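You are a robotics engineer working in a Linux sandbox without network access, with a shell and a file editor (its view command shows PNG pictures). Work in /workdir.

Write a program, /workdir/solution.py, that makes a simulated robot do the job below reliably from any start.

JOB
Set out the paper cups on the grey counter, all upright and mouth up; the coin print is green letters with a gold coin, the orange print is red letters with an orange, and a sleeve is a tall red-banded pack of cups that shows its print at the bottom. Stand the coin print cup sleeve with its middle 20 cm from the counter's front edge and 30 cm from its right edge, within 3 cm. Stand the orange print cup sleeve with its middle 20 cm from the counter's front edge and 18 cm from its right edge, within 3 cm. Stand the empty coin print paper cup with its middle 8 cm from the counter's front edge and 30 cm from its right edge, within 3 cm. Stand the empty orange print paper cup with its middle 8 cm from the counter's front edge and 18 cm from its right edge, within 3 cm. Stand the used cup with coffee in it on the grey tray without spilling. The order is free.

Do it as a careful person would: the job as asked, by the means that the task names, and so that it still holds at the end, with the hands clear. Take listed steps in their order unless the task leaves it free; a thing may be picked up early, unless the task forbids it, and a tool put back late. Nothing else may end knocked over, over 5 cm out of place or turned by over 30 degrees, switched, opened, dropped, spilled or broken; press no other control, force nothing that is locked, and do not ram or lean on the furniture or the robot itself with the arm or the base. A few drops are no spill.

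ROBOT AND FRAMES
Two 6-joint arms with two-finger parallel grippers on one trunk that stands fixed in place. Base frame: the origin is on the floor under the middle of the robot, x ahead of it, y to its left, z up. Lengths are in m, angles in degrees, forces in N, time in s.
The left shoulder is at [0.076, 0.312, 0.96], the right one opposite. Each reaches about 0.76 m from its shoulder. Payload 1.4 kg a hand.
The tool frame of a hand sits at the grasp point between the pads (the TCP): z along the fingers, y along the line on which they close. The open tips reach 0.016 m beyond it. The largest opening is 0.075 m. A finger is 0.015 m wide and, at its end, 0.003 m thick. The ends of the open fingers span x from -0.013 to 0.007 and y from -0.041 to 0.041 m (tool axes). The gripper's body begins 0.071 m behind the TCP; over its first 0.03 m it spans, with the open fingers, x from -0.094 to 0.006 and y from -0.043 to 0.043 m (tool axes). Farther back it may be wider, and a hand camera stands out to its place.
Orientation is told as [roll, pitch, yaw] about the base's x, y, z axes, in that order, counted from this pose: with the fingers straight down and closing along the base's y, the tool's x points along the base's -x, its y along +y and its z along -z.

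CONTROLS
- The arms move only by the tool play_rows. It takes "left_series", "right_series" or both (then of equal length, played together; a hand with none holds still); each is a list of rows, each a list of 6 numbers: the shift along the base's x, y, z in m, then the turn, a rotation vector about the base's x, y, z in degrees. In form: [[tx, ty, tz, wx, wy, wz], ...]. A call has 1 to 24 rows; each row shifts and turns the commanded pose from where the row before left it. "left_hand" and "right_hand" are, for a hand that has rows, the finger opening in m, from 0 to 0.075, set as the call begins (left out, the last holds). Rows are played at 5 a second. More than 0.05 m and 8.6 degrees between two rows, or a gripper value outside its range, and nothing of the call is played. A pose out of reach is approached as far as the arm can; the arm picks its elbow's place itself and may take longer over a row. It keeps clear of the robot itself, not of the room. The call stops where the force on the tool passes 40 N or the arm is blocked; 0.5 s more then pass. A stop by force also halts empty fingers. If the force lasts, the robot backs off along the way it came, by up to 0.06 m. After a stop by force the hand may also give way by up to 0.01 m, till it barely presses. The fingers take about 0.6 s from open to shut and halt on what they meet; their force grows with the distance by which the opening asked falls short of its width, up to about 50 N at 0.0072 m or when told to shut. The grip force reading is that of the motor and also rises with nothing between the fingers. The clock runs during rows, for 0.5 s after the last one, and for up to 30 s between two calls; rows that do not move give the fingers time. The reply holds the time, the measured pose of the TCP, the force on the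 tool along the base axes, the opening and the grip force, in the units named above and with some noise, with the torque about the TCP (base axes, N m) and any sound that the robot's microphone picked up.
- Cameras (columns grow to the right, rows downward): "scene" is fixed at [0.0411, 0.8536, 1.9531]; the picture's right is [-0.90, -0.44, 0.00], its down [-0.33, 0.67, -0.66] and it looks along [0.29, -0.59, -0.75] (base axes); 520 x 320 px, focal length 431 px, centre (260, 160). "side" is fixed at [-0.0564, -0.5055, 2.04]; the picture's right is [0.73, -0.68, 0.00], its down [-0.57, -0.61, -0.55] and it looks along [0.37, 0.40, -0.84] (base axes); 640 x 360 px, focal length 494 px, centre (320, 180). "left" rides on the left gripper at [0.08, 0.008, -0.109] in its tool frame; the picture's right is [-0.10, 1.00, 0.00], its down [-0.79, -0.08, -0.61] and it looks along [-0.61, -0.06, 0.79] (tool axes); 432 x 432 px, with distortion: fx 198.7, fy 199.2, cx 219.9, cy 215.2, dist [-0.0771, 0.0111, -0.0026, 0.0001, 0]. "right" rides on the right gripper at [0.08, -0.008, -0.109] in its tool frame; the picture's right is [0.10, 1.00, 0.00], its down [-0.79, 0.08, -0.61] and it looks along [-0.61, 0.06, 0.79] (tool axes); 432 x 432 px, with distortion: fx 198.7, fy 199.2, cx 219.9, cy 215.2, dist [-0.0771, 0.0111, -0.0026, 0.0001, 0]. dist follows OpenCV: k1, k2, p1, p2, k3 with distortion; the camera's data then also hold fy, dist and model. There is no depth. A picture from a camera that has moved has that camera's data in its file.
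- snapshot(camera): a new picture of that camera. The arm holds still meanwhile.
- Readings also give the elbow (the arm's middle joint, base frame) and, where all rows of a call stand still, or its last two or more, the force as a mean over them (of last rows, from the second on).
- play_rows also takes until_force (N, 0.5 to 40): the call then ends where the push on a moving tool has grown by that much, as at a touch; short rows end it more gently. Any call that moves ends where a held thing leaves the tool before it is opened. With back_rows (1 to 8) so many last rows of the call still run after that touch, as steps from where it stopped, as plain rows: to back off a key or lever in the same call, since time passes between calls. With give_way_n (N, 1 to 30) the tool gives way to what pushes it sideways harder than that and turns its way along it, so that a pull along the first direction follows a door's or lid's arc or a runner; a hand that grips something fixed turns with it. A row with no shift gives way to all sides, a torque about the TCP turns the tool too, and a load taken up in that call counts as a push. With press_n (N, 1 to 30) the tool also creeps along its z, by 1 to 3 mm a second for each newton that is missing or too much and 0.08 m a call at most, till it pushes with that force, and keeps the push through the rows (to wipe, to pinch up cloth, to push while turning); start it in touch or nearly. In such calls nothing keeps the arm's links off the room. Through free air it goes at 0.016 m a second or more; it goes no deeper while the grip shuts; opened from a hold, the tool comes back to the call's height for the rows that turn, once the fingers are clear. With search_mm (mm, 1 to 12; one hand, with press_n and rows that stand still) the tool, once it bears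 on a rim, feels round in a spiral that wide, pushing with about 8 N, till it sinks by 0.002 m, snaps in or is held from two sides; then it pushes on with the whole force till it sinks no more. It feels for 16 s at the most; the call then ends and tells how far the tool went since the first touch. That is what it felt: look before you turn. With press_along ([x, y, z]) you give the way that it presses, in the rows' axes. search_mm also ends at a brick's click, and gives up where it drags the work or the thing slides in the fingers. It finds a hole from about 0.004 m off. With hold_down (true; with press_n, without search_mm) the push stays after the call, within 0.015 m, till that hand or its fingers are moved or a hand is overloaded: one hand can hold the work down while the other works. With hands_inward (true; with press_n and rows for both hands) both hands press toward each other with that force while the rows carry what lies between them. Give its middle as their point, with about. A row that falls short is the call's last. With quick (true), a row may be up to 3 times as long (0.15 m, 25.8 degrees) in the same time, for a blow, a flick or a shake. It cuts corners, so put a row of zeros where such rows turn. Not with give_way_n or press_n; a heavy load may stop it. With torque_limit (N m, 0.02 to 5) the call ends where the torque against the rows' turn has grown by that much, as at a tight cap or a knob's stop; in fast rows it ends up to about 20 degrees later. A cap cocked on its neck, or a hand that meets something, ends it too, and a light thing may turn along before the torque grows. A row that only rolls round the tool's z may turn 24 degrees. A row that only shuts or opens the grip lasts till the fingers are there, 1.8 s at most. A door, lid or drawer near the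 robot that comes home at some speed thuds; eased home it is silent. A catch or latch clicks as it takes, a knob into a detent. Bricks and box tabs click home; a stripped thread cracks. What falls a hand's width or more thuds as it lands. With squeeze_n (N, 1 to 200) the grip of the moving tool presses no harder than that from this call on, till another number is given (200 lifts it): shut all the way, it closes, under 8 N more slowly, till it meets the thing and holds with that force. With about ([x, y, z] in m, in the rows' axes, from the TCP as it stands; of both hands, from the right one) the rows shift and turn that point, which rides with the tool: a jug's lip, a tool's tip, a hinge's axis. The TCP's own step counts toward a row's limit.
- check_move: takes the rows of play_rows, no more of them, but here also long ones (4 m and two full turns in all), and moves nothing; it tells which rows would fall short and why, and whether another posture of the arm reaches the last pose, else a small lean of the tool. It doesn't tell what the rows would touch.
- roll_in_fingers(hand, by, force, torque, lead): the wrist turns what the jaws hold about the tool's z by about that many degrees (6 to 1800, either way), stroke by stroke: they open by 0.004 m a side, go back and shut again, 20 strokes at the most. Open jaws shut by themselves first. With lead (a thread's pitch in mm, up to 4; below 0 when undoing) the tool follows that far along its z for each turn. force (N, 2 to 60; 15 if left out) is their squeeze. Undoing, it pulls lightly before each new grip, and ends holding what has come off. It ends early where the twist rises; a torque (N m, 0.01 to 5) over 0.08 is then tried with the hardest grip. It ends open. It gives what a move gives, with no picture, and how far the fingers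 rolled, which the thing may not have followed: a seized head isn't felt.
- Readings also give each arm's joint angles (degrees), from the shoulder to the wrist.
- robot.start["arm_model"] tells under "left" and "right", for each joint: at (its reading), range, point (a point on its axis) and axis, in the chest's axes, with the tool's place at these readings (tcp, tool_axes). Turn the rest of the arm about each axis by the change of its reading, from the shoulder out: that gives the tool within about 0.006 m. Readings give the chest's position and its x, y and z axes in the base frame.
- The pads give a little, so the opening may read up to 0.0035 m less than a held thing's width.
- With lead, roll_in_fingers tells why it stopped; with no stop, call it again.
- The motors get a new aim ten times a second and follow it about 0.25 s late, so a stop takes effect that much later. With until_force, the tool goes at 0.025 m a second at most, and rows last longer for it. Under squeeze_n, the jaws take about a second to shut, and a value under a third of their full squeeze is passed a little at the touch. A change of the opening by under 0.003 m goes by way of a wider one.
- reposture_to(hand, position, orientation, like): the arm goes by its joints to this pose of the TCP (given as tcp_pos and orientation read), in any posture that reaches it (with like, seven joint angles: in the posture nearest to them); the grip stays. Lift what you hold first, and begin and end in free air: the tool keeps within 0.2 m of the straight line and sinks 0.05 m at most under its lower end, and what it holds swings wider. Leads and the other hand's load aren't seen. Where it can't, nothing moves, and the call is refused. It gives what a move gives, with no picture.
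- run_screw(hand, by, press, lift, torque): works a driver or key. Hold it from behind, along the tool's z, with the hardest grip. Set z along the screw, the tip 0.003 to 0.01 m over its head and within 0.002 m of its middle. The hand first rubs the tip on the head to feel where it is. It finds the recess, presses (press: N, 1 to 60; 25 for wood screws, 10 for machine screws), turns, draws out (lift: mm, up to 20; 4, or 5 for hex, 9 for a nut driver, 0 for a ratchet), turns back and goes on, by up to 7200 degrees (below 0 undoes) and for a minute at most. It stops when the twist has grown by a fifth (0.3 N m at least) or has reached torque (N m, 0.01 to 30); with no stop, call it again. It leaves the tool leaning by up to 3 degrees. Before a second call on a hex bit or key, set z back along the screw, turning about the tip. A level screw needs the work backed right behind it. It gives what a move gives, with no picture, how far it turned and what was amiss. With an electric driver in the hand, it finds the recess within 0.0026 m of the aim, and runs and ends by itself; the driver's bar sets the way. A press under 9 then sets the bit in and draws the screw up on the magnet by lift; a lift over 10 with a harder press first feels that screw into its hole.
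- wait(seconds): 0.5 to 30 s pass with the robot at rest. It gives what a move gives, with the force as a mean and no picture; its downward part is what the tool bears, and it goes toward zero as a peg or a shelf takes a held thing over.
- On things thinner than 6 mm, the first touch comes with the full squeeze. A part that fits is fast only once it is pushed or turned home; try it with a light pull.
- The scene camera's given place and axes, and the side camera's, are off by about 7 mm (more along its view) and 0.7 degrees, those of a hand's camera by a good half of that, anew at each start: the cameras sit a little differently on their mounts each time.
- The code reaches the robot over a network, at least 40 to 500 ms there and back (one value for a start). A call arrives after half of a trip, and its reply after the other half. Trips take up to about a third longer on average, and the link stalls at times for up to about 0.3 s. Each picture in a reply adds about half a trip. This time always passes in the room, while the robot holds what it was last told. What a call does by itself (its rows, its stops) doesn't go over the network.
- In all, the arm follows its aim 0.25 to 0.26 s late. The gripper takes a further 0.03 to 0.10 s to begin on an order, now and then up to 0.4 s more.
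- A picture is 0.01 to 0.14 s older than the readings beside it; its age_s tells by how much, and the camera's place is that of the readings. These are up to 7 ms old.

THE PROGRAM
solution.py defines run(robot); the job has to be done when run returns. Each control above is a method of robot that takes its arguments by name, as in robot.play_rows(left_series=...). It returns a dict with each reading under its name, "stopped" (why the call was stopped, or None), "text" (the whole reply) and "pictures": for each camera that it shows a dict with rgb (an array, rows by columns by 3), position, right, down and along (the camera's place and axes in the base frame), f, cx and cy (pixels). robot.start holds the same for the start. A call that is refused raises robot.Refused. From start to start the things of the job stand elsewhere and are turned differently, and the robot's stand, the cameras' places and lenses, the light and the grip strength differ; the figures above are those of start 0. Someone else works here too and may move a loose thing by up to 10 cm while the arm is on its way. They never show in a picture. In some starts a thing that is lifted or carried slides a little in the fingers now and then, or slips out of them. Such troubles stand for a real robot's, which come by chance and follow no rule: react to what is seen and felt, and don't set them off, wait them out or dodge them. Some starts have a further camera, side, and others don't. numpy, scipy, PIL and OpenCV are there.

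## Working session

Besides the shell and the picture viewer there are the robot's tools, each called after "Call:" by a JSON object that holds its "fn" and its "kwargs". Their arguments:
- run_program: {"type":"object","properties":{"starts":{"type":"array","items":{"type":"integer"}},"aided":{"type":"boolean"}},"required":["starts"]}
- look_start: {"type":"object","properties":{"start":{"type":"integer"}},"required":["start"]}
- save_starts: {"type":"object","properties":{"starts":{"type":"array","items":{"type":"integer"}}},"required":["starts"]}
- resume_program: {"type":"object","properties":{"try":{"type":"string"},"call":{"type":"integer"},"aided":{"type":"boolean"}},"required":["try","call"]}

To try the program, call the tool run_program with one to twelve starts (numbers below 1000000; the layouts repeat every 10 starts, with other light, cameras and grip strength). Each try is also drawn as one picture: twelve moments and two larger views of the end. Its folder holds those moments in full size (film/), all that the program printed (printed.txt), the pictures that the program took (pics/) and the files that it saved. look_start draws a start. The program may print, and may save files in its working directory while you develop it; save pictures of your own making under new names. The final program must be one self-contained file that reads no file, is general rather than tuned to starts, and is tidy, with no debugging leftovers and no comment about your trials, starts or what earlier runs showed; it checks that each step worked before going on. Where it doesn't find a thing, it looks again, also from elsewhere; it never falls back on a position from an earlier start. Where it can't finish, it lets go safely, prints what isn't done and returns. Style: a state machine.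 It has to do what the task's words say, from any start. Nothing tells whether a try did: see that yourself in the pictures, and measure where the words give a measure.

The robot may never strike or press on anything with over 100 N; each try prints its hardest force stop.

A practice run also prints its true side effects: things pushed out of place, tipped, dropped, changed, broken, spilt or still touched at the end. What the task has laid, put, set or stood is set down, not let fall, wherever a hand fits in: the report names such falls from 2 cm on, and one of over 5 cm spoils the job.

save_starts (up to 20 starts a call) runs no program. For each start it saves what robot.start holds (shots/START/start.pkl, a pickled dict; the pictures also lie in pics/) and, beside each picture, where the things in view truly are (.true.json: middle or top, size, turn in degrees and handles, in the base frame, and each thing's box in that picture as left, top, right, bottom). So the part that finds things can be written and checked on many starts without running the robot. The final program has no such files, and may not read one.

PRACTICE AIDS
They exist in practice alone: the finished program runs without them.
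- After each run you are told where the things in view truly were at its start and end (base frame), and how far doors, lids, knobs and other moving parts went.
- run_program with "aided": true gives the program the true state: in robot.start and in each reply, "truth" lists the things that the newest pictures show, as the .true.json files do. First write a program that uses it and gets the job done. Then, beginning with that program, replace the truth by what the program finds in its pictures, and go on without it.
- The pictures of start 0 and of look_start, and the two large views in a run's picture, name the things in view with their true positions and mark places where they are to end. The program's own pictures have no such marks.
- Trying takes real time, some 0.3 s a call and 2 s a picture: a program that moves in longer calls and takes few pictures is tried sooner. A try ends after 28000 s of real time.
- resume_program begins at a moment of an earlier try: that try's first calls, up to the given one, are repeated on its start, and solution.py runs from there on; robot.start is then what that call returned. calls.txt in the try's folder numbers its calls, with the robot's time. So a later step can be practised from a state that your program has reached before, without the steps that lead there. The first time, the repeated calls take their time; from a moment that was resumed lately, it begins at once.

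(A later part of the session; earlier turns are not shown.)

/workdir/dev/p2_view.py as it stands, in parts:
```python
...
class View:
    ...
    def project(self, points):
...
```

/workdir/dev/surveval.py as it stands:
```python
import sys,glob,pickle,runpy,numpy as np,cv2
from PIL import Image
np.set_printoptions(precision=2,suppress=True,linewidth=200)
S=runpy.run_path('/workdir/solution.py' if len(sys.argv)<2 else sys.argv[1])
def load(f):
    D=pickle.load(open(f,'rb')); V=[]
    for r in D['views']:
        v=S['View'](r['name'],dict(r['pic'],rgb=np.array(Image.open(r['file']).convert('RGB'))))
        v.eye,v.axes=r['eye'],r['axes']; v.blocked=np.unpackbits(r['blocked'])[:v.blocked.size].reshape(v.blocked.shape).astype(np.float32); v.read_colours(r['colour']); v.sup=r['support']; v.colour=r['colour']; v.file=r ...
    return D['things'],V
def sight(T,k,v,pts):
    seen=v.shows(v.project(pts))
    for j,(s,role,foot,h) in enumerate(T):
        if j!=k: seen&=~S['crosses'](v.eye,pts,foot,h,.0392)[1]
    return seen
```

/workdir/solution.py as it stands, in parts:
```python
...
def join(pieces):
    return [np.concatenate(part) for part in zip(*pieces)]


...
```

```bash
cd /workdir/dev; sed -n 140,395p p3_world.py; sed -n 80,298p p4_plan.py
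```

```text
        if name in SIDES:
            offset, lens = self.given_mount[name]
            axes = view.axes @ lens.T
            tcp = view.eye - axes @ offset
            view.joints = inverse(self.shoulder[name], tcp, axes)
            if len(self.mount_shifts[name]) < 3:
                self.mount_shifts[name].append(calibrate_mount(view, (tcp, axes)))
                self.mount[name] = offset + np.median(self.mount_shifts[name], 0), lens
        self.place(view)
        for side in SIDES:
            if side == name:
                view.block_own_hand(openings[side])
            else:
                view.block(*self.balls(side, joints[side]))
        view.read_colours(self.counter_colour(view))
        return view

    def counter_colour(self, view):
        """The colour that this picture gives to the lit counter round the known things."""
        places = grid(*WORK_AREA, 0.01)
        if self.standing():
            distance = np.min([np.linalg.norm(places - self.xy(thing), axis=1) for thing in self.standing()], 0)
            places = places[(distance > 0.06) & (distance < 0.16)]
        spots = at_height(places, COUNTER_Z)
        colours = read(view.rgb, view.project(spots))[self.in_sight(view, spots)]
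        if len(colours) > 100 or view.name not in self.colour:
            colours = colours if len(colours) > 100 else view.rgb.reshape(-1, 3)[::37]
            light = colours.mean(1)
            self.colour[view.name] = np.median(colours[light >= np.percentile(light, 65)], 0)
        return self.colour[view.name]

    def place(self, view):
        """Puts a view at its believed pose; returns how that pose depends on the belief."""
        if view.joints is None:
            errors = self.belief[view.name] + view.stray
            view.eye = view.pivot = view.given[0] + errors[:3]
            view.axes = turn(errors[3:]) @ view.given[1]
            return np.eye(6)
        tcp, axes = self.true_pose(view.name, view.joints)
        view.tool = tcp, axes = tcp + view.stray[:3], turn(view.stray[3:]) @ axes
        offset, lens = self.mount[view.name]
        view.eye, view.axes, view.pivot = tcp + axes @ offset, axes @ lens, tcp
        return self.arm_slope(view.name, view.joints)

    def xy(self, thing):
        return self.belief[thing][:2].copy()

    def foot(self, thing):
        return at_height(self.xy(thing), thing.floor)

    def height(self, thing):
        return self.belief[thing][2]

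    def standing(self):
        return [thing for thing in self.things if not thing.held]

    def put(self, thing, xy, spread):
        """Forgets where a thing was and takes it to stand near xy."""
        known = thing in self.belief.index
        height = self.height(thing) if known else SLEEVE_HEIGHT if thing.sleeve else CUP_HEIGHT
        self.belief.reset(thing, [*xy, height], [spread, spread, (0.001 if known else 0.004) if thing.sleeve else 0.0002])
        thing.floor = self.floor_at(xy)

    def in_sight(self, view, points, but=None):
        seen = view.shows(view.project(points))
        for other in self.things:
            if other is not but:
                seen &= ~crosses(view.eye, points, self.foot(other), self.height(other), BAND_RADIUS + 0.002)[1]
        return seen

    # --- counter and tray

    def on_counter(self, place):
        """Base x and y of a place given by its distances from the counter's front and right edges."""
        counter = self.belief["counter"]
        return counter[:2] + np.asarray(place) @ flat_turn(counter[2]).T

    def from_edges(self, xy):
        counter = self.belief["counter"]
        return (xy - counter[:2]) @ flat_turn(counter[2])

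    def tray_room(self, xy):
        """Distance inward from the tray's outer edge; below zero outside it."""
        return rectangle_room((xy - self.tray[:2]) @ flat_turn(self.tray[2]), TRAY_HALF)

    def floor_at(self, xy):
        return COUNTER_Z + TRAY_FLOOR * (self.tray is not None and self.tray_room(xy) > 0)

    # --- fitting outlines to edges

    def outlines(self, view):
        """For each thing and the counter: its outline and how the points move with its numbers."""
        for thing in self.standing():
            pieces = outline(view.eye, self.foot(thing), self.height(thing))
            motion = np.tile(np.eye(3), (len(pieces[0]), 1, 1))
            motion[:, 2, 2] = (pieces[0][:, 2] - thing.floor) / self.height(thing)
            yield thing, pieces, motion
        if "counter" in self.belief.index:
            spots = at_height(self.on_counter(EDGE_INSET + np.array([[0, 0.01], [0, 0.42], [0.01, 0], [0.42, 0]])), COUNTER_Z)
            pieces = join([stretch(*spots[:2], 40, (-1, 0, 0), BRIGHT_INSIDE), stretch(*spots[2:], 40, (0, -1, 0), BRIGHT_INSIDE)])
            motion = np.tile(np.eye(3), (80, 1, 1))
            motion[:, :, 2] = np.cross(UP, pieces[0] - at_height(self.belief["counter"][:2], COUNTER_Z))
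            yield "counter", pieces, motion

    def fit(self, views, spreads=FINE):
        """Moves the belief until the outlines lie on the edges in these views."""
        belief, count = self.belief, len(self.belief.mean)
        prior = np.linalg.inv(belief.cov)
        for spread in spreads:
            info, drive = np.pad(prior, (0, 6 * len(views))), np.pad(prior @ (belief.mean - belief.value), (0, 6 * len(views)))
            for k, view in enumerate(views):
                own = slice(count + 6 * k, count + 6 * k + 6)
                stiffness = (FIXED_STRAY if view.joints is None else HAND_STRAY) ** -2
                info[own, own] += np.diag(stiffness)
                drive[own] -= stiffness * view.stray
                pose_slope = self.place(view)
                view.support = {}
                for key, (points, tangents, outward, sort), motion in self.outlines(view):
                    seen = self.in_sight(view, points, key)
                    if seen.sum() < 8:
                        continue
                    points = points[seen]
                    uv, normal = view.normals(points, tangents[seen], outward[seen])
                    offset, trust = view.find_edges(uv, normal, sort[seen], spread)
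                    view.support[key] = seen.mean(), trust.mean()
                    pull = view.pull(points, normal)
                    slope = np.zeros((len(points), len(drive)))
                    slope[:, own] = -np.hstack([pull, np.cross(points - view.pivot, pull)])
                    slope[:, belief.index[view.name]] = slope[:, own] @ pose_slope
                    slope[:, belief.index[key]] = np.einsum("ni,nij->nj", pull, motion[seen])
                    weighed = slope.T * trust / (1.5 * spread) ** 2
                    info += weighed @ slope
                    drive += weighed @ offset
            cov = np.linalg.inv(info)
            step = cov @ drive
            belief.value, belief.fitted = belief.value + step[:count], cov[:count, :count]
            for view, change in zip(views, step[count:].reshape(-1, 6)):
                view.stray = view.stray + change
        for view in views:
            self.place(view)

    # --- searching by colour

    @staticmethod
    def probes(eye, feet, sleeve):
        """Points on and beside things at these places: (points, weight, whether they test the band's red)."""
        ahead = unit((feet - eye) * (1, 1, 0))[:, None]
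        aside = np.cross(UP, ahead)

        def spots(offsets):
            offsets = np.array(list(offsets))
            return feet[:, None] + offsets[:, :1] * ahead + offsets[:, 1:2] * aside + offsets[:, 2:] * UP

        def hoops(heights, radius, angles):
            return spots((-radius(z) * np.cos(a), radius(z) * np.sin(a), z) for z in heights for a in np.radians(angles))

        def beside(heights, radius):
            return spots((0, s * radius(z), z) for z in heights for s in (-1, 1))

        front = (-90, -40, 0, 40, 90)
        groups = [(hoops((0.006, 0.024, 0.042, 0.06), lambda z: 0.88 * wall_radius(z), front), 0.5 if sleeve else 0.7, False),
                  (beside((0.015, 0.04, 0.065), lambda z: 1.3 * wall_radius(z)), -0.15, False)]
        if sleeve:
            groups += [(hoops((0.128, 0.146, 0.164), lambda z: 0.88 * BAND_RADIUS, front), 0.5, True),
                       (beside((0.135, 0.155), lambda z: 1.3 * BAND_RADIUS), -0.15, True)]
        else:
            groups.append((hoops((0.074,), lambda z: 0.85 * RIM_RADIUS, range(0, 360, 45)), 0.3, False))
        return groups

    def cover(self, view, but=None):
        """Distance to the known things at each pixel; zero where their own paper or band explains the colour."""
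        depth = np.full(view.blocked.shape, 9.0, np.float32)
        hoop = level_direction(np.linspace(0, 2 * np.pi, 16, endpoint=False))
        parts = []
        for thing in self.things:
            if thing is not but:
                foot, top = self.foot(thing), self.height(thing)
                parts.append((0.0, foot, (0, FOOT_RADIUS), (CUP_HEIGHT, RIM_RADIUS)))
                if thing.sleeve:
                    parts.append((np.hypot(*(foot - view.eye)[:2]), foot, (CUP_HEIGHT, BAND_RADIUS), (top, BAND_RADIUS)))
                    parts.append((0.0, foot, *((share * top, BAND_RADIUS) for share in BAND_SPAN)))
        for distance, foot, *ends in sorted(parts, key=lambda part: -part[0]):
            uv = view.project(np.vstack([foot + z * UP + (radius + 0.002) * hoop for z, radius in ends]))
            if uv.min() > -999:
                cv2.fillConvexPoly(depth, cv2.convexHull(np.clip(uv, -2000, 2000).round().astype(np.int32)), float(distance))
        return depth

    def likeness(self, view, places, thing):
        """How much this view shows such a thing at each place (1 fully, below 0 not), and the share of it in sight."""
        feet, depth = at_height(places, thing.floor), self.cover(view, thing)
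        distance = np.linalg.norm(places - view.eye[:2], axis=1)[:, None]
        score = share = 0
        for points, weight, band in self.probes(view.eye, feet, thing.sleeve):
            uv = view.project(points)
            free = view.shows(uv) & (read(depth, uv) > distance)
            value = read(view.band if band else view.cup, uv)
            score = score + weight * ((value if weight > 0 else np.maximum(value, 0)) * free).mean(1)
            share = share + max(weight, 0) * free.mean(1)
        return score, share

    def sharpness(self, view, places, thing):
        """How well such a thing's outline lies on edges at each of these close places, and the share in sight."""
        middle = places.mean(0)
        height = self.height(thing) if thing in self.things else SLEEVE_HEIGHT if thing.sleeve else CUP_HEIGHT
        points, tangents, outward, sort = outline(view.eye, at_height(middle, self.floor_at(middle)), height)
        seen = self.in_sight(view, points, thing)
        if not seen.any():
            return np.zeros(len(places)), 0.0
        normal = view.normals(points[seen], tangents[seen], outward[seen])[1]
        uv = view.project(points[seen] + at_height(places - middle, 0.0)[:, None])
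        return view.edge_strength(uv, normal, sort[seen])[1].mean(1), seen.mean()

    def match(self, views, thing, xy, radius=0.012):
        """The best place for the thing close to xy, how good it looks there, and in how many views' worth."""
        places = patch(xy, radius, 0.0015)
        total, quality, sight = np.zeros(len(places)), 0.0, 0.0
        for view in views:
            edges, share = self.sharpness(view, places, thing)
            if share > 0.2:
                score = 0.4 * self.likeness(view, places, thing)[0] + 2 * (edges - 0.3) * share
                total, quality, sight = total + score, quality + score.max(), sight + share
        return Match(places[np.argmax(total)], quality / (sight + 0.15), sight)

    def search(self, views, thing, places):
        """The best match for the thing at any of these places."""
        for other in self.standing():
            if other is not thing:
                places = places[np.linalg.norm(places - self.xy(other), axis=1) > 0.062]
        score = sum(self.likeness(view, places, thing)[0] for view in views)
        matches = []
        for _ in range(6):
            best = places[np.argmax(score)]
            matches.append(self.match(views, thing, best))
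            score[np.linalg.norm(places - best, axis=1) < 0.025] = -np.inf
        return max(matches, key=lambda match: match.quality)

    def align(self, view):
        """Coarse search, within the doubt about a view's pose, for the pose that puts the things on their colours."""
        groups = [group for thing in self.standing() for group in self.probes(view.eye, self.foot(thing)[None], thing.sleeve)]
        slope, own = self.place(view), self.belief.index[view.name]
        stray = HAND_STRAY if view.name in SIDES else FIXED_STRAY
        doubt = 1.5 * slope @ self.belief.fitted[own, own] @ slope.T + np.diag(2 * stray ** 2)
        cov, stiffness = doubt, np.linalg.inv(doubt)
        for blur, count in ((5, 1500), (4, 500), (3, 300), (2, 300), (1.5, 300)):
            maps = [cv2.GaussianBlur(np.maximum(image, 0), (0, 0), blur) for image in (view.cup, view.band)]
            tries = self.random.multivariate_normal(np.zeros(6), cov, count)
            total = view.stray + tries
            score = -0.01 * np.einsum("ni,ij,nj->n", total, stiffness, total)
            for points, weight, band in groups:
                moved = (points - view.pivot - tries[:, None, :3]) @ turn(tries[:, 3:]) + view.pivot
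                uv = view.project(moved)
                score += weight * (1 + band) * ((read(maps[band], uv) - 0.3) * view.shows(uv)).mean(1)
            best = tries[np.argsort(-score)[:20]]
            view.stray = view.stray + best.mean(0)
            cov = 1.5 * np.cov(best.T) + 0.003 * doubt
            self.place(view)
        self.places = {thing: rounded(world.xy(thing)) for thing in world.things}
        if "counter" in world.belief.index and world.things:
            corner, far = world.on_counter((0, 0)), max(x for x, _ in self.places.values())
            self.origin = corner + 0.02
            axes = [np.arange(self.origin[0], far + 2 * CELL, CELL), self.origin[1] + np.arange(0, 0.75, CELL), HEADINGS]
            self.cells = np.stack(np.meshgrid(*axes, indexing="ij"), -1)

    # --- clearance

    def obstacles(self, places, but=None):
        """The tray and, as (x, y, top), the things at these places."""
        tops = [(*xy, round(self.world.floor_at(xy) + self.world.height(thing), 3))
                for thing, xy in places.items() if thing is not but]
        return tops + [TRAY] * (self.world.tray is not None)

    def low_balls(self, side, joints):
        """The balls from the forearm on; the upper arm stays high above the things."""
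        centres, radii = self.world.balls(side, joints)
        return centres[..., 8:, :].astype(np.float32), radii[8:].astype(np.float32)

    def gap(self, balls, obstacle):
        """Least distance of each set of balls from an obstacle."""
        centres, radii = balls
        if obstacle == TRAY:
            room = self.world.tray_room(centres[..., :2])
            across, top = np.maximum(-room, room - 0.03), COUNTER_Z + TRAY_RIM
        else:
            across, top = np.hypot(centres[..., 0] - obstacle[0], centres[..., 1] - obstacle[1]) - BAND_RADIUS, obstacle[2]
        return (distance_out(across, centres[..., 2] - top) - radii).min(-1)

    def leeway(self, side, joints):
        """How far these readings are from a stretched arm and from the robot's own body; -1 where out of bounds."""
        shoulder, inward = self.world.shoulder[side], 1 if side == "right" else -1
        points, (tcp, axes) = arm_points(shoulder, joints), forward(shoulder, joints)
        slack = UPPER_ARM + FOREARM - np.linalg.norm(points[..., 2, :] - points[..., 0, :], axis=-1)
        room = np.linalg.norm(tcp + axes @ HAND_BALLS[-1, :3] - shoulder, axis=-1) - SHOULDER_ROOM
        wrist = points[..., 3, :]
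        free = (joint_room(joints) > 0) & (np.hypot(wrist[..., 0], wrist[..., 1]) > 0.22)
        for point in (wrist, tcp):   # the other arm is parked there
            free &= (point[..., 0] > 0.36) | (inward * point[..., 1] < 0.16)
        return np.where(free, np.minimum(slack, room), -1.0)

    def path_gap(self, side, path):
        """Least clearance along straight pieces between these joint readings."""
        joints = np.linspace(path[:-1], path[1:], 12)
        balls = self.world.balls(side, joints)
        return min([self.leeway(side, joints).min()] + [self.gap(balls, obstacle).min() for obstacle in self.obstacles(self.places)])

    @remembered
    def sweep(self, side, grip, xy):
        """Per heading and rise: the way in from the parking pose as joint readings, its balls and its leeway."""
        poses, floor = np.column_stack([np.tile(xy, (len(HEADINGS), 1)), HEADINGS]), self.world.floor_at(xy)
        stages = [[(STAND_OFF + 0.015, rise), (STAND_OFF, HOVER), (0, 0), *grip.way_back()[:2]] for rise in RISES]
        tools = [[grip.tool(poses, floor, *stage) for stage in way] for way in stages]
        tcp, axes = (np.moveaxis([[tool[k] for tool in way] for way in tools], 2, 0) for k in (0, 1))
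        joints = self.world.joints_for(side, tcp, axes)
        fine = np.concatenate([np.linspace(PARK[side], joints[:, :, 0], 10), np.linspace(joints[:, :, 0], joints[:, :, 1], 6),
                               np.linspace(joints[:, :, 1], joints[:, :, 2], 5), np.moveaxis(joints[:, :, 3:], 2, 0)])
        return joints, self.low_balls(side, fine), self.leeway(side, fine).min(0)

    @remembered
    def sweep_gap(self, side, grip, xy, obstacle):
        return self.gap(self.sweep(side, grip, xy)[1], obstacle).min(0)

    def access(self, side, grip, xy, obstacles):
        """Per heading and rise: the clearance on the way in to a thing at xy, or out again."""
        return np.min([self.sweep(side, grip, xy)[2]] + [self.sweep_gap(side, grip, xy, obstacle) for obstacle in obstacles], 0)

    @remembered
    def carry_space(self, side, grip, lift):
        """Per cell, with a lifted thing: the arm's leeway, its balls where it has any, and the strain on its joints."""
        joints = self.world.joints_for(side, *grip.tool(self.cells, COUNTER_Z, rise=lift - 0.008))
        leeway = self.leeway(side, joints).astype(np.float32)
        return leeway, self.low_balls(side, joints[leeway > 0]), ramp(joint_room(joints), 0.35, 0)

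    def load_gap(self, xy, lift, obstacle):
        """Distance of a lifted thing at these places from an obstacle."""
        if obstacle != TRAY:
            return np.linalg.norm(xy - obstacle[:2], axis=1) - 2 * BAND_RADIUS
        return -self.world.tray_room(xy) - FOOT_RADIUS - 0.003 + (lift >= LIFT_OVER_RIM)

    @remembered
    def carry_gap(self, side, grip, lift, obstacle):
        leeway, balls, _ = self.carry_space(side, grip, lift)
        reach, gaps = leeway > 0, leeway.copy()
        gaps[reach] = np.min([leeway[reach], self.gap(balls, obstacle), self.load_gap(self.cells[reach][:, :2], lift, obstacle)], 0)
        return gaps

    def around(self, xy):
        """Index of the four columns of cells round a place."""
        i, j = np.clip((np.subtract(xy, self.origin) // CELL).astype(int), 0, np.array(self.cells.shape[:2]) - 2)
        return np.s_[i:i + 2, j:j + 2]

    # --- single transfers

    def options(self, places, thing, target, margin):
        """The arms and grips that can do a transfer, with their clearances at its ends and in between."""
        obstacles, ends = self.obstacles(places, thing), (places[thing], target)
        lift = LIFT_OVER_RIM if max(map(self.world.floor_at, ends)) > COUNTER_Z else LIFT
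        for grip, side in itertools.product(SLEEVE_GRIPS if thing.sleeve else CUP_GRIPS, SIDES):
            access = [self.access(side, grip, xy, obstacles).max(1) for xy in ends]
            if min(gaps.max() for gaps in access) >= margin:
                carry = np.min([self.carry_gap(side, grip, lift, obstacle) for obstacle in obstacles], 0)
                labels = ndimage.label(carry >= margin)[0]
                regions = [labels[self.around(xy)][..., gaps >= margin] for xy, gaps in zip(ends, access)]
                if np.intersect1d(*regions).any():
                    yield side, grip, lift, access, carry

    def route(self, thing, target, margin, side, grip, lift, access, carry):
        """The cheapest path through the free cells: short, roomy, easy on the joints and unlike those tried before."""
        def crowding(gaps):
            return np.where(gaps >= margin, 4 * ramp(gaps, 0.05, 0) ** 3, np.inf)

        toll = 0.01 + crowding(carry) + self.carry_space(side, grip, lift)[2] ** 2
        steps = np.linalg.norm(np.moveaxis(np.indices((3, 3, 3)) - 1, 0, -1), axis=-1) * 0.3
        first, last = (np.full(toll.shape, np.inf) for _ in range(2))
        for end, xy, gaps in zip((first, last), (self.places[thing], target), access):
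            end[self.around(xy)] = 5 * (crowding(gaps) + toll[self.around(xy)])
        for old in self.tried:
            if (old.thing, old.side, old.grip) == (thing, side, grip):
                first += 8 * ramp(np.abs(HEADINGS - old.path[0, 2]), 0.4, 0)
        cost, before = last, None
        while not np.array_equal(cost, before):
            cost, before = np.minimum(cost, ndimage.grey_erosion(cost, structure=-steps, mode="nearest") + toll), cost
        trail = [np.unravel_index(np.argmin(cost + first), cost.shape)]
        total, padded = (cost + first).min(), np.pad(cost, 1, constant_values=np.inf)
        while cost[trail[-1]] < last[trail[-1]]:
            near = padded[tuple(slice(k, k + 3) for k in trail[-1])] + steps
            near[1, 1, 1] = np.inf
            trail.append(tuple(np.add(trail[-1], np.unravel_index(np.argmin(near), near.shape)) - 1))
        path = np.array([self.cells[cell] for cell in trail + trail[-1:] * (len(trail) == 1)])
        path[0, :2], path[-1, :2] = self.places[thing], target
        for _ in range(2):
            path[1:-1] = (path[:-2] + 2 * path[1:-1] + path[2:]) / 4
        return Transfer(thing, side, grip, path, lift, total + grip.cost)

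    def transfer(self, thing, target, margin):
        routes = [self.route(thing, target, margin, *option) for option in self.options(self.places, thing, target, margin)]
        return min(routes, key=lambda route: route.cost)

    def way(self, transfer):
        """Joint readings over and at the stand-off from a transfer's thing, by which the hand comes from its parking pose."""
        xy, heading = self.places[transfer.thing], np.argmin(np.abs(HEADINGS - transfer.path[0, 2]))
        gaps = self.access(transfer.side, transfer.grip, xy, self.obstacles(self.places, transfer.thing))[heading]
        return self.sweep(transfer.side, transfer.grip, xy)[0][heading, np.argmax(np.minimum(gaps, 0.04)), :2]

    def way_out(self, side, joints):
        """The roomiest path of joint readings from here to the parking pose."""
        tcp, axes = self.world.true_pose(side, joints)
        ahead = unit(np.cross(axes[:, 1], UP))
        paths = [np.array([self.world.joints_for(side, tcp + rise * UP - back * ahead, axes), PARK[side]])
                 for rise in (RISES[0] - HOVER, RISES[1] - HOVER, 0.02) for back in (0.015, 0.06, 0.0)]
        return max(paths, key=lambda path: min(self.path_gap(side, np.vstack([0.8 * joints + 0.2 * path[0], path])), 0.03))

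    def way_down(self, transfer, pose):
        """The part of a transfer's path from this pose to the nearest place where its thing can be stood and left."""
        side, path, obstacles = transfer.side, transfer.path, self.obstacles(self.places, transfer.thing)

        def gaps(back, rise):
            balls = self.world.balls(side, self.world.joints_for(side, *transfer.grip.tool(path, COUNTER_Z, back, rise)))
            return np.min([self.gap(balls, obstacle) for obstacle in obstacles], 0)

        steps, here = np.arange(len(path)), transfer.nearest(pose)
        passing = np.min([gaps(0, transfer.lift)] + [self.load_gap(path[:, :2], transfer.lift, each) for each in obstacles], 0)
        regions = ndimage.label((passing > 0.002) | (steps == here))[0]
        leaving = np.min([passing] + [gaps(*stage) for stage in ((0, 0), *transfer.grip.way_back())], 0)
        room = self.world.tray_room(path[:, :2])
        on_rim = (room > -FOOT_RADIUS - 0.008) & (room < ON_TRAY)
        last = np.argmin(np.abs(steps - here) + 40 * ramp(leaving, 0.015, 0) + 100 * on_rim + 200 * (regions != regions[here]))
        return path[here:last + 1] if last >= here else path[last:here + 1][::-1]

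    # --- the order of transfers

    def targets(self, thing):
        """Where a thing may end: its place on the counter, or a few places on the near part of the tray."""
        if thing.role != COFFEE:
            return [rounded(self.world.on_counter(GOALS[thing.role]))]
        spots = self.world.tray[:2] + grid((-0.09, 0.09), (-0.045, 0.0), 0.045) @ flat_turn(self.world.tray[2]).T
        spots = spots[spots[:, 0] < 0.66]
        return [rounded(xy) for xy in spots[np.argsort(np.abs(spots - (0.53, spots[:, 1].min())).sum(1))][:3]]

    def spare_places(self, places, thing):
        """Free places on the counter, out of the way of the goals, where a thing may wait."""
        spots = self.cells[2::4, 2::4, 0, :2].reshape(-1, 2)
        taken = [self.world.on_counter(goal) for goal in GOALS.values()] + [xy for other, xy in places.items() if other is not thing]
        room = np.min([np.linalg.norm(spots - xy, axis=1) for xy in taken], 0)
        free = (room > 0.11) & (self.world.tray_room(spots) < -0.05) & np.all(self.world.from_edges(spots) < SPARE_AREA, 1)
        free &= np.linalg.norm(spots - places[thing], axis=1) > 0.05
        return [rounded(xy) for xy in spots[free][np.argsort(-room[free])[:8]]]

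    def order(self, places, todo, margin, detours, tried):
        """A list of (thing, target) that finishes the job with this many stops at spare places, or None."""
        if not todo:
            return []
        state = (tuple(places.values()), detours)
        if state in tried or len(tried) > MOST_STATES:
            return None
        tried.add(state)
        moves = [(thing, target, 0) for thing in todo for target in self.targets(thing)]
        unmoved = [thing for thing in places if places[thing] == self.places[thing]]
        moves += [(thing, xy, 1) for thing in unmoved if detours for xy in self.spare_places(places, thing)]
        for thing, target, detour in moves:
            if any(self.options(places, thing, target, margin)):
                left = [other for other in todo if other is not thing] + [thing] * detour
                rest = self.order({**places, thing: target}, left, margin, detours - detour, tried)
                if rest is not None:
                    return [(thing, target)] + rest
        return None

    def next_transfer(self, todo):
        """The first transfer of the roomiest order; without one, any transfer that puts a thing in its place."""
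        searches = [(margin, 0) for margin in MARGINS[:5]] + [(MARGINS[3], 1)] + [(margin, 0) for margin in MARGINS[5:]]
        searches += [(MARGINS[5], 1), (MARGINS[5], 2)]
        for wanted in [todo] + [[thing] for thing in todo]:
            for margin, detours in searches:
                order = self.order(self.places, wanted, margin, detours, set())
                if order:
                    return self.transfer(*order[0], margin)
        return None
```

```bash
cd /workdir/dev; cat > /tmp/lo.py <<'E'
import runpy,numpy as np
np.set_printoptions(precision=3,suppress=True,linewidth=200)
S=runpy.run_path('/workdir/solution.py')
sh=np.array([.076,-.30,.96])
def cam(q):
    tcp,ax=S['forward'](sh,np.radians(q)); eye=tcp+ax@[.08,-.008,-.109]; al=ax@[-.61,.06,.79]
    hit=eye+al*(0.94-eye[2])/al[2]
    print(q,'tcp',tcp,'eye',eye,'dip %.0f'%np.degrees(np.arcsin(-al[2])),'hit',hit[:2],'lowest ball %.3f'%min((lambda c,r:(c[:,2]-r)[8:])(*S['robot_balls'](sh,np.radians(q)))))
for q in ([0, -12, 80, 78, 0, 0], [-25, 2, 62, 76, 20, -20],[15, 2, 62, 76, -15, 15], [-40, -12, 80, 70, 25, -20],[-5, -45, 105, 70, 0, 0]): cam(q)
print()
for q in ([0,15,45,75,0,0],[0,20,40,80,0,0],[0,20,35,82,0,0],[0,25,35,78,0,0],[0,10,40,82,0,0],[0,30,32,78,0,0],[0,5,40,82,0,0],[0,-5,50,82,0,0]): cam(q)
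E
python3 /tmp/lo.py
cat > /tmp/cf.py <<'E'
import sys; sys.path.insert(0,'/workdir/dev')
from surveval import *
for f in sorted(glob.glob('/workdir/dev/surv/*.pkl'))[-30:]:
    T,V=load(f)
    for k,(s,role,foot,h) in enumerate(T):
        if role=='used cup':
            el=[np.degrees(np.arctan2(v.eye[2]-.979,np.linalg.norm(v.eye[:2]-foot[:2]))) for v in V]
            print(f[-14:],foot[:2],' '.join('%s%2.0f/%.1f'%(v.name[0],e,v.sup[k][1]) for v,e in zip(V,el)))
E
python3 /tmp/cf.py
```

```text
[0, -12, 80, 78, 0, 0] tcp [ 0.344 -0.3    1.142] eye [ 0.216 -0.308  1.187] dip 18 hit [ 0.963 -0.261] lowest ball 1.126
[-25, 2, 62, 76, 20, -20] tcp [ 0.405 -0.406  1.178] eye [ 0.272 -0.422  1.201] dip 8 hit [ 2.054 -0.214] lowest ball 1.163
[15, 2, 62, 76, -15, 15] tcp [ 0.416 -0.242  1.176] eye [ 0.283 -0.235  1.203] dip 10 hit [ 1.752 -0.307] lowest ball 1.160
[-40, -12, 80, 70, 25, -20] tcp [ 0.337 -0.445  1.166] eye [ 0.203 -0.434  1.18 ] dip 5 hit [ 3.222 -0.69 ] lowest ball 1.149
[-5, -45, 105, 70, 0, 0] tcp [ 0.247 -0.315  1.133] eye [ 0.112 -0.311  1.142] dip 2 hit [ 5.084 -0.446] lowest ball 1.119

[0, 15, 45, 75, 0, 0] tcp [ 0.485 -0.3    1.188] eye [ 0.352 -0.308  1.209] dip 7 hit [ 2.443 -0.181] lowest ball 1.174
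[0, 20, 40, 80, 0, 0] tcp [ 0.489 -0.3    1.17 ] eye [ 0.358 -0.308  1.202] dip 12 hit [ 1.558 -0.234] lowest ball 1.155
[0, 20, 35, 82, 0, 0] tcp [ 0.484 -0.3    1.192] eye [ 0.351 -0.308  1.217] dip 9 hit [ 2.039 -0.205] lowest ball 1.177
[0, 25, 35, 78, 0, 0] tcp [ 0.518 -0.3    1.166] eye [ 0.385 -0.308  1.193] dip 10 hit [ 1.775 -0.223] lowest ball 1.151
[0, 10, 40, 82, 0, 0] tcp [ 0.44 -0.3   1.23] eye [ 0.306 -0.308  1.243] dip 4 hit [ 4.316 -0.066] lowest ball 1.216
[0, 30, 32, 78, 0, 0] tcp [ 0.537 -0.3    1.144] eye [ 0.406 -0.308  1.176] dip 12 hit [ 1.487 -0.241] lowest ball 1.129
[0, 5, 40, 82, 0, 0] tcp [ 0.415 -0.3    1.259] eye [ 0.28  -0.308  1.261] dip -1 hit [-26.987  -1.947] lowest ball 1.245
[0, -5, 50, 82, 0, 0] tcp [ 0.369 -0.3    1.259] eye [ 0.234 -0.308  1.261] dip -1 hit [-27.033  -1.947] lowest ball 1.245
31_start75.pkl [ 0.601 -0.021] s59/0.8 l15/0.7 r15/0.8 l23/0.7 l27/0.8 r23/0.8 r26/0.8
31_start76.pkl [0.6   0.275] s51/0.8 l18/0.8 r12/0.0 l28/0.7 l34/0.7 r18/0.7 r19/0.7
31_start77.pkl [ 0.606 -0.019] s34/0.8 l15/0.8 r16/0.7 l23/0.7 l27/0.8 r23/0.8 r25/0.8
36_start78.pkl [ 0.556 -0.01 ] s49/0.8 l17/0.8 r17/0.8 l26/0.8 l30/0.8 r26/0.7 r28/0.8
36_start79.pkl [0.588 0.017] s33/0.7 l16/0.7 r16/0.8 l25/0.8 l29/0.8 r23/0.7 r26/0.8
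36_start80.pkl [0.536 0.036] s46/0.7 l17/0.7 r17/0.8 l28/0.7 l33/0.8 r26/0.8 r27/0.8
36_start81.pkl [0.517 0.03 ] s53/0.8 l18/0.7 r17/0.8 l28/0.8 l33/0.8 r26/0.8 r28/0.8
36_start82.pkl [ 0.569 -0.039] s55/0.7 l16/0.8 r16/0.8 l24/0.8 l28/0.8 r25/0.8 r27/0.8
36_start83.pkl [0.567 0.011] s52/0.8 l17/0.8 r16/0.9 l26/0.8 l31/0.8 r25/0.8 r27/0.8
36_start84.pkl [ 0.621 -0.019] s52/0.8 l14/0.8 r15/0.7 l23/0.8 l26/0.8 r23/0.7 r25/0.8
36_start85.pkl [ 0.598 -0.016] s48/0.8 l15/0.8 r16/0.8 l23/0.8 l28/0.8 r24/0.8 r26/0.8
37_start86.pkl [0.595 0.279] s48/0.8 l18/0.8 r12/0.7 l28/0.7 l35/0.7 r18/0.7 r20/0.8
37_start87.pkl [ 0.609 -0.022] s35/0.8 l15/0.7 r16/0.8 l22/0.8 l27/0.8 r24/0.8 r25/0.8
37_start88.pkl [ 0.554 -0.015] s52/0.8 l16/0.8 r16/0.8 l25/0.7 l30/0.8 r25/0.8 r27/0.8
37_start89.pkl [0.588 0.018] s44/0.8 l16/0.7 r16/0.8 l25/0.8 l29/0.7 r23/0.8 r26/0.8
37_start90.pkl [0.533 0.031] s32/0.8 l17/0.7 r17/0.8 l28/0.7 l32/0.8 r25/0.8 r27/0.8
37_start91.pkl [0.516 0.03 ] s48/0.8 l18/0.7 r17/0.8 l28/0.8 l33/0.8 r26/0.8 r28/0.8
38_start90.pkl [0.533 0.031] s32/0.8 l17/0.7 r17/0.8 l28/0.7 l32/0.8 r25/0.8 r27/0.8
38_start92.pkl [ 0.57  -0.039] s44/0.8 l16/0.8 r16/0.9 l24/0.8 l28/0.8 r25/0.9 r26/0.8
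38_start93.pkl [0.564 0.012] s41/0.7 l17/0.8 r16/0.8 l25/0.8 l30/0.8 r24/0.8 r26/0.8
38_start94.pkl [ 0.616 -0.018] s46/0.7 l14/0.7 r15/0.7 l23/0.8 l26/0.8 r23/0.7 r24/0.8
38_start95.pkl [ 0.598 -0.02 ] s37/0.8 l16/0.8 r15/0.8 l24/0.7 l28/0.8 r23/0.8 r25/0.8
2_start101.pkl [0.516 0.029] s49/0.8 l18/0.7 r17/0.8 l28/0.8 l33/0.8 r26/0.8 r28/0.8
2_start107.pkl [ 0.608 -0.02 ] s32/0.8 l15/0.7 r16/0.8 l23/0.7 l27/0.8 r24/0.8 r26/0.8
2_start108.pkl [ 0.552 -0.011] s36/0.8 l17/0.8 r17/0.8 l25/0.8 l30/0.8 r26/0.7 r27/0.8
2_start109.pkl [0.591 0.016] s41/0.7 l16/0.7 r16/0.8 l25/0.8 l29/0.8 r24/0.8 r26/0.8
2_start110.pkl [0.53  0.034] s47/0.7 l17/0.7 r17/0.8 l28/0.8 l33/0.8 r25/0.8 r27/0.8
42_start52.pkl [ 0.569 -0.034] s49/0.7 l16/0.8 r16/0.9 l24/0.8 l29/0.8 r25/0.8 r27/0.8
42_start77.pkl [ 0.605 -0.019] s34/0.8 l15/0.7 r16/0.8 l23/0.7 l27/0.8 r23/0.7 r25/0.8
42_start90.pkl [0.533 0.031] s32/0.8 l17/0.7 r17/0.8 l28/0.8 l32/0.8 r25/0.8 r27/0.8
```

```bash
cd /workdir/dev; cat > /tmp/cf2.py <<'E'
import sys; sys.path.insert(0,'/workdir/dev')
from surveval import *
read,ramp,patch,at_height=S['read'],S['ramp'],S['patch'],S['at_height']
out=[]
for f in sorted(glob.glob('/workdir/dev/surv/*.pkl')):
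    T,V=load(f)
    for k,(s,role,foot,h) in enumerate(T):
        if s: continue
        for n,v in enumerate(V):
            el=np.degrees(np.arctan2(v.eye[2]-.979,np.linalg.norm(v.eye[:2]-foot[:2])))
            ah=S['unit']((foot-v.eye)*(1,1,0)); sd=np.cross([0,0,1],ah)
            a,b=np.meshgrid(np.arange(-.045,.0451,.0025),np.arange(-.045,.0451,.0025),indexing='ij')
            pts=foot+[0,0,.079]+a[...,None]*ah+b[...,None]*sd
            col=read(((v.rgb+3)/(v.colour+3)).astype(np.float32),v.project(pts))
            out.append(dict(f=f[-16:],role=role,k=k,n=n,name=v.name,el=el,sup=v.sup[k],col=col,seen=sight(T,k,v,pts),dist=np.linalg.norm(v.eye-foot),focal=v.focal[0]))
pickle.dump(out,open('/tmp/mouths.pkl','wb'))
E
python3 /tmp/cf2.py; cat > /tmp/cf3.py <<'E'
import pickle,numpy as np,cv2
O=pickle.load(open('/tmp/mouths.pkl','rb'))
fs=sorted({o['f'] for o in O})
rows=[]
for f in [x for x in fs if any(t in x for t in ('107','start67','start79','start90','start108','start95','start75'))][:8]:
    row=[]
    for role in ('used cup','coin cup','orange cup'):
        for o in O:
            if o['f']==f and o['role']==role and o['n'] in (0,4,6):
                im=np.clip(o['col'][::-1]*200,0,255).astype(np.uint8); im[~o['seen'][::-1]]=(0,0,255)
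                im=cv2.resize(im,(111,111),interpolation=cv2.INTER_NEAREST)
                cv2.putText(im,'%s%.0f'%(o['name'][0],o['el']),(2,12),0,.4,(255,255,0),1)
                row.append(im)
    rows.append(np.hstack(row))
cv2.imwrite('/tmp/mouths.png',np.vstack(rows)[...,::-1])
E
python3 /tmp/cf3.py
```

```text
(no output)
```

View /tmp/mouths.png

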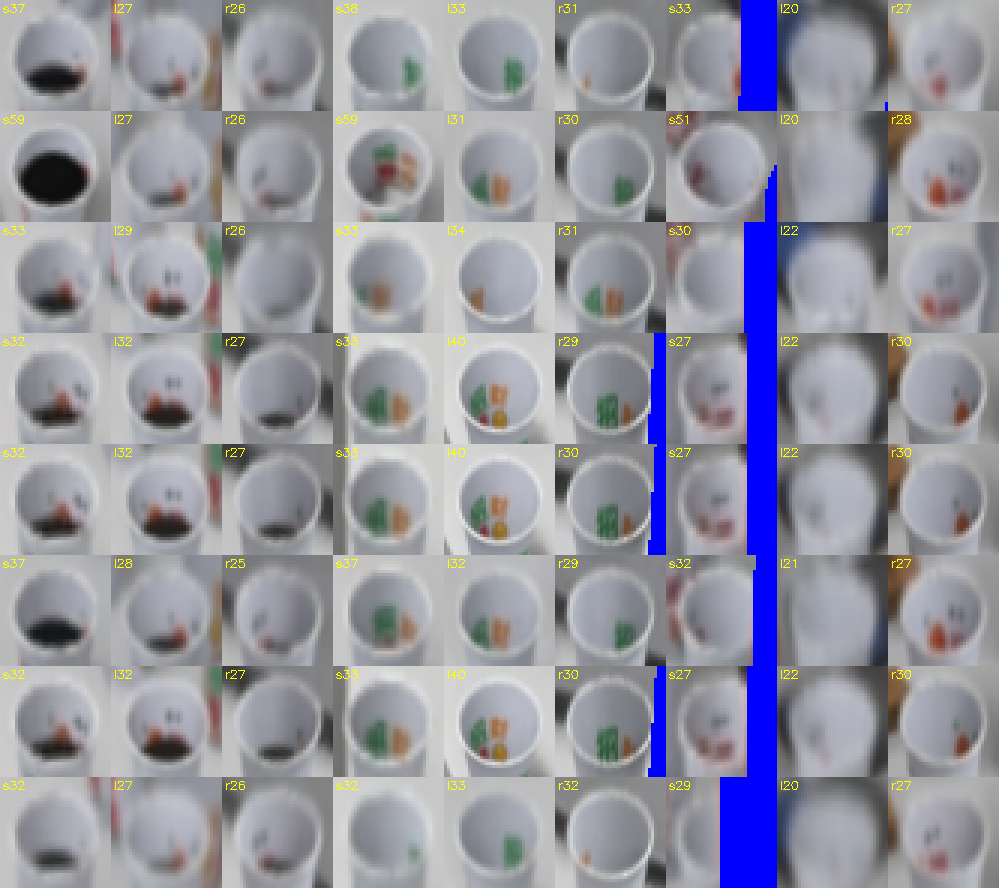

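```bash
cd /workdir/dev; cat > /tmp/cf4.py <<'E'
import pickle,numpy as np
O=pickle.load(open('/tmp/mouths.pkl','rb'))
fs=sorted({o['f'] for o in O})
ramp=lambda x,l,h: np.clip((x-l)/(h-l),0,1)
a,b=np.meshgrid(np.arange(-.045,.0451,.0025),np.arange(-.045,.0451,.0025),indexing='ij')
def run(depth,lo,hi,kc,inner,pw,show=False,agg='mean'):
    res=[]
    for f in fs:
        sc={}
        for role in ('used cup','coin cup','orange cup'):
            num=den=0;mx=0
            for o in O:
                if o['f']==f and o['role']==role and o['sup'][1]>.55:
                    sh=depth/np.tan(np.radians(o['el']))
                    m=(np.hypot(a,b)<inner)&(np.hypot(a+sh,b)<.028)&o['seen']
                    if m.sum()==0: continue
                    c=o['col'][m]; d=ramp(c.max(1)+kc*np.ptp(c,axis=1),hi,lo)
                    px=m.sum()*(.0025*o['focal']/o['dist'])**2*np.sin(np.radians(o['el']))
                    w=min(px,60)**pw
                    num+=w*d.mean(); den+=w; mx=max(mx,d.sum()/(m.sum()+10))
            sc[role]=num/(den+5**pw) if agg=='mean' else mx
        res.append((sc['used cup'],max(sc['coin cup'],sc['orange cup']),f))
    u=np.array([r[0] for r in res]); e=np.array([r[1] for r in res])
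    print(agg,depth,lo,hi,kc,inner,pw,'used min %.2f p10 %.2f med %.2f | empty max %.2f p90 %.2f | lead min %.2f'%(u.min(),np.percentile(u,10),np.median(u),e.max(),np.percentile(e,90),(u-e).min()),res[np.argmin(u-e)][2],res[np.argmax(e)][2])
for agg in ('mean','max'):
  for depth in (.026,.029):
    for lo,hi,kc in ((.35,.65,0),(.4,.7,1),(.45,.75,1),(.5,.8,2),(.4,.65,1)):
        for inner in (.03,):
            run(depth,lo,hi,kc,inner,1,agg=agg)
E
python3 /tmp/cf4.py
```

```text
mean 0.026 0.35 0.65 0 0.03 1 used min 0.52 p10 0.74 med 0.86 | empty max 0.41 p90 0.14 | lead min 0.48 /026_start57.pkl /026_start57.pkl
mean 0.026 0.4 0.7 1 0.03 1 used min 0.57 p10 0.72 med 0.85 | empty max 0.46 p90 0.07 | lead min 0.42 /026_start57.pkl /026_start57.pkl
mean 0.026 0.45 0.75 1 0.03 1 used min 0.66 p10 0.78 med 0.88 | empty max 0.56 p90 0.13 | lead min 0.33 /026_start57.pkl /026_start57.pkl
mean 0.026 0.5 0.8 2 0.03 1 used min 0.68 p10 0.78 med 0.88 | empty max 0.60 p90 0.09 | lead min 0.30 /026_start57.pkl /026_start57.pkl
mean 0.026 0.4 0.65 1 0.03 1 used min 0.52 p10 0.69 med 0.83 | empty max 0.39 p90 0.04 | lead min 0.48 /026_start57.pkl /026_start57.pkl
mean 0.029 0.35 0.65 0 0.03 1 used min 0.62 p10 0.82 med 0.92 | empty max 0.44 p90 0.16 | lead min 0.48 /026_start57.pkl /026_start57.pkl
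mean 0.029 0.4 0.7 1 0.03 1 used min 0.66 p10 0.82 med 0.92 | empty max 0.49 p90 0.10 | lead min 0.43 /026_start57.pkl /026_start57.pkl
mean 0.029 0.45 0.75 1 0.03 1 used min 0.69 p10 0.84 med 0.92 | empty max 0.61 p90 0.17 | lead min 0.32 /026_start57.pkl /026_start57.pkl
mean 0.029 0.5 0.8 2 0.03 1 used min 0.70 p10 0.84 med 0.92 | empty max 0.64 p90 0.14 | lead min 0.28 /026_start57.pkl /026_start57.pkl
mean 0.029 0.4 0.65 1 0.03 1 used min 0.65 p10 0.82 med 0.92 | empty max 0.43 p90 0.06 | lead min 0.49 /026_start57.pkl /026_start57.pkl
max 0.026 0.35 0.65 0 0.03 1 used min 0.64 p10 0.81 med 0.92 | empty max 0.45 p90 0.33 | lead min 0.51 /042_start90.pkl /026_start57.pkl
max 0.026 0.4 0.7 1 0.03 1 used min 0.69 p10 0.79 med 0.92 | empty max 0.51 p90 0.15 | lead min 0.46 /026_start57.pkl /026_start57.pkl
max 0.026 0.45 0.75 1 0.03 1 used min 0.76 p10 0.82 med 0.93 | empty max 0.62 p90 0.24 | lead min 0.34 /026_start57.pkl /026_start57.pkl
max 0.026 0.5 0.8 2 0.03 1 used min 0.78 p10 0.82 med 0.92 | empty max 0.66 p90 0.21 | lead min 0.30 /026_start57.pkl /026_start57.pkl
max 0.026 0.4 0.65 1 0.03 1 used min 0.66 p10 0.77 med 0.91 | empty max 0.44 p90 0.08 | lead min 0.52 /026_start57.pkl /026_start57.pkl
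max 0.029 0.35 0.65 0 0.03 1 used min 0.72 p10 0.84 med 0.94 | empty max 0.46 p90 0.30 | lead min 0.50 /026_start57.pkl /026_start57.pkl
max 0.029 0.4 0.7 1 0.03 1 used min 0.76 p10 0.84 med 0.94 | empty max 0.52 p90 0.16 | lead min 0.44 /026_start57.pkl /026_start57.pkl
max 0.029 0.45 0.75 1 0.03 1 used min 0.79 p10 0.85 med 0.94 | empty max 0.63 p90 0.25 | lead min 0.33 /026_start57.pkl /026_start57.pkl
max 0.029 0.5 0.8 2 0.03 1 used min 0.79 p10 0.84 med 0.94 | empty max 0.67 p90 0.22 | lead min 0.29 /026_start57.pkl /026_start57.pkl
max 0.029 0.4 0.65 1 0.03 1 used min 0.75 p10 0.84 med 0.94 | empty max 0.45 p90 0.10 | lead min 0.51 /026_start57.pkl /026_start57.pkl
```

```bash
cd /workdir/dev; cat > /tmp/cf5.py <<'E'
import pickle,numpy as np,cv2
O=pickle.load(open('/tmp/mouths.pkl','rb'))
rows=[]
for role in ('used cup','coin cup','orange cup'):
    row=[]
    for o in O:
        if o['f'].endswith('026_start57.pkl') and o['role']==role:
            im=np.clip(o['col'][::-1]*200,0,255).astype(np.uint8); im[~o['seen'][::-1]]=(0,0,255)
            im=cv2.resize(im,(111,111),interpolation=cv2.INTER_NEAREST)
            cv2.putText(im,'%s%.0f %.2f'%(o['name'][0],o['el'],o['sup'][1]),(2,12),0,.4,(255,255,0),1)
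            row.append(im)
    rows.append(np.hstack(row))
cv2.imwrite('/tmp/mouths.png',np.vstack(rows)[...,::-1])
E
python3 /tmp/cf5.py
```

```text
(no output)
```

View /tmp/mouths.png

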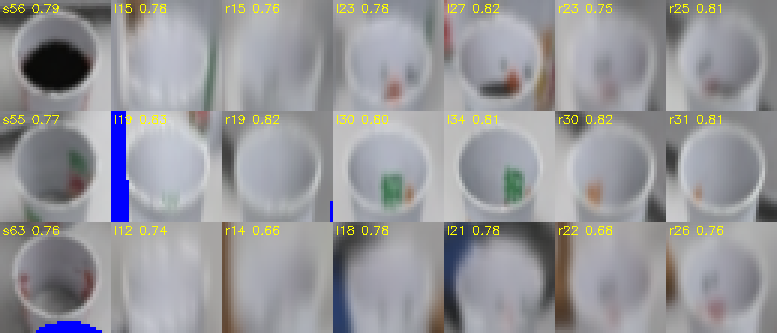

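```bash
cd /workdir/dev; cat > /tmp/cf6.py <<'E'
import pickle,numpy as np
O=pickle.load(open('/tmp/mouths.pkl','rb'))
fs=sorted({o['f'] for o in O})
ramp=lambda x,l,h: np.clip((x-l)/(h-l),0,1)
a,b=np.meshgrid(np.arange(-.045,.0451,.0025),np.arange(-.045,.0451,.0025),indexing='ij')
def run(depth,lo,hi,kc,inner,pc,skip=None):
    res=[]
    for f in fs:
        sc={}
        for role in ('used cup','coin cup','orange cup'):
            mx=0
            for o in O:
                if o['f']==f and o['role']==role and o['sup'][1]>.55 and o['name']!=skip:
                    sh=depth/np.tan(np.radians(o['el']))
                    mouth=(np.hypot(a,b)<inner)&o['seen']
                    m=mouth&(np.hypot(a+sh,b)<.028)
                    if m.sum()==0: continue
                    v=o['col'].max(2)+kc*np.ptp(o['col'],axis=2)
                    ref=np.percentile(o['col'].max(2)[mouth],pc)
                    d=ramp(v[m]/ref,hi,lo)
                    mx=max(mx,d.sum()/(m.sum()+10))
            sc[role]=mx
        res.append((sc['used cup'],max(sc['coin cup'],sc['orange cup']),f))
    u=np.array([r[0] for r in res]); e=np.array([r[1] for r in res])
    print(skip,depth,lo,hi,kc,inner,pc,'used min %.2f p10 %.2f med %.2f | empty max %.2f p90 %.2f | lead min %.2f'%(u.min(),np.percentile(u,10),np.median(u),e.max(),np.percentile(e,90),(u-e).min()),res[np.argmin(u-e)][2],res[np.argmax(e)][2])
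for skip in (None,'scene'):
  for depth in (.026,.029):
    for lo,hi,kc in ((.5,.8,1),(.55,.8,1),(.45,.75,1),(.5,.75,1),(.6,.85,1)):
        for pc in (90,):
            run(depth,lo,hi,kc,.03,pc,skip)
E
python3 /tmp/cf6.py
```

```text
None 0.026 0.5 0.8 1 0.03 90 used min 0.78 p10 0.84 med 0.93 | empty max 0.25 p90 0.13 | lead min 0.66 /038_start95.pkl /031_start74.pkl
None 0.026 0.55 0.8 1 0.03 90 used min 0.80 p10 0.86 med 0.94 | empty max 0.28 p90 0.15 | lead min 0.63 /038_start95.pkl /031_start74.pkl
None 0.026 0.45 0.75 1 0.03 90 used min 0.72 p10 0.82 med 0.92 | empty max 0.18 p90 0.08 | lead min 0.72 042_start107.pkl /031_start74.pkl
None 0.026 0.5 0.75 1 0.03 90 used min 0.76 p10 0.84 med 0.93 | empty max 0.21 p90 0.09 | lead min 0.74 /038_start95.pkl /031_start74.pkl
None 0.026 0.6 0.85 1 0.03 90 used min 0.84 p10 0.87 med 0.95 | empty max 0.42 p90 0.26 | lead min 0.50 /038_start95.pkl /038_start95.pkl
None 0.029 0.5 0.8 1 0.03 90 used min 0.79 p10 0.85 med 0.95 | empty max 0.26 p90 0.14 | lead min 0.64 /038_start95.pkl /031_start74.pkl
None 0.029 0.55 0.8 1 0.03 90 used min 0.80 p10 0.85 med 0.95 | empty max 0.31 p90 0.16 | lead min 0.59 /038_start95.pkl /038_start95.pkl
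None 0.029 0.45 0.75 1 0.03 90 used min 0.77 p10 0.84 med 0.94 | empty max 0.19 p90 0.08 | lead min 0.75 /038_start95.pkl /031_start74.pkl
None 0.029 0.5 0.75 1 0.03 90 used min 0.79 p10 0.85 med 0.94 | empty max 0.22 p90 0.10 | lead min 0.72 /038_start95.pkl /031_start74.pkl
None 0.029 0.6 0.85 1 0.03 90 used min 0.80 p10 0.85 med 0.95 | empty max 0.45 p90 0.27 | lead min 0.46 /038_start95.pkl /038_start95.pkl
scene 0.026 0.5 0.8 1 0.03 90 used min 0.26 p10 0.48 med 0.72 | empty max 0.10 p90 0.08 | lead min 0.25 /038_start94.pkl /036_start80.pkl
scene 0.026 0.55 0.8 1 0.03 90 used min 0.31 p10 0.52 med 0.75 | empty max 0.12 p90 0.09 | lead min 0.30 /038_start94.pkl /036_start80.pkl
scene 0.026 0.45 0.75 1 0.03 90 used min 0.18 p10 0.41 med 0.68 | empty max 0.04 p90 0.03 | lead min 0.18 /038_start94.pkl /036_start80.pkl
scene 0.026 0.5 0.75 1 0.03 90 used min 0.21 p10 0.46 med 0.71 | empty max 0.05 p90 0.04 | lead min 0.21 /038_start94.pkl /036_start80.pkl
scene 0.026 0.6 0.85 1 0.03 90 used min 0.39 p10 0.57 med 0.78 | empty max 0.21 p90 0.18 | lead min 0.32 /038_start94.pkl /031_start70.pkl
scene 0.029 0.5 0.8 1 0.03 90 used min 0.00 p10 0.09 med 0.61 | empty max 0.09 p90 0.07 | lead min -0.00 /038_start94.pkl /031_start70.pkl
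scene 0.029 0.55 0.8 1 0.03 90 used min 0.00 p10 0.09 med 0.61 | empty max 0.11 p90 0.08 | lead min -0.00 /038_start94.pkl /031_start70.pkl
scene 0.029 0.45 0.75 1 0.03 90 used min 0.00 p10 0.08 med 0.61 | empty max 0.04 p90 0.03 | lead min 0.00 /027_start64.pkl /036_start85.pkl
scene 0.029 0.5 0.75 1 0.03 90 used min 0.00 p10 0.09 med 0.61 | empty max 0.04 p90 0.03 | lead min 0.00 /027_start64.pkl /036_start85.pkl
scene 0.029 0.6 0.85 1 0.03 90 used min 0.00 p10 0.09 med 0.61 | empty max 0.23 p90 0.18 | lead min -0.06 /036_start85.pkl /031_start70.pkl
```

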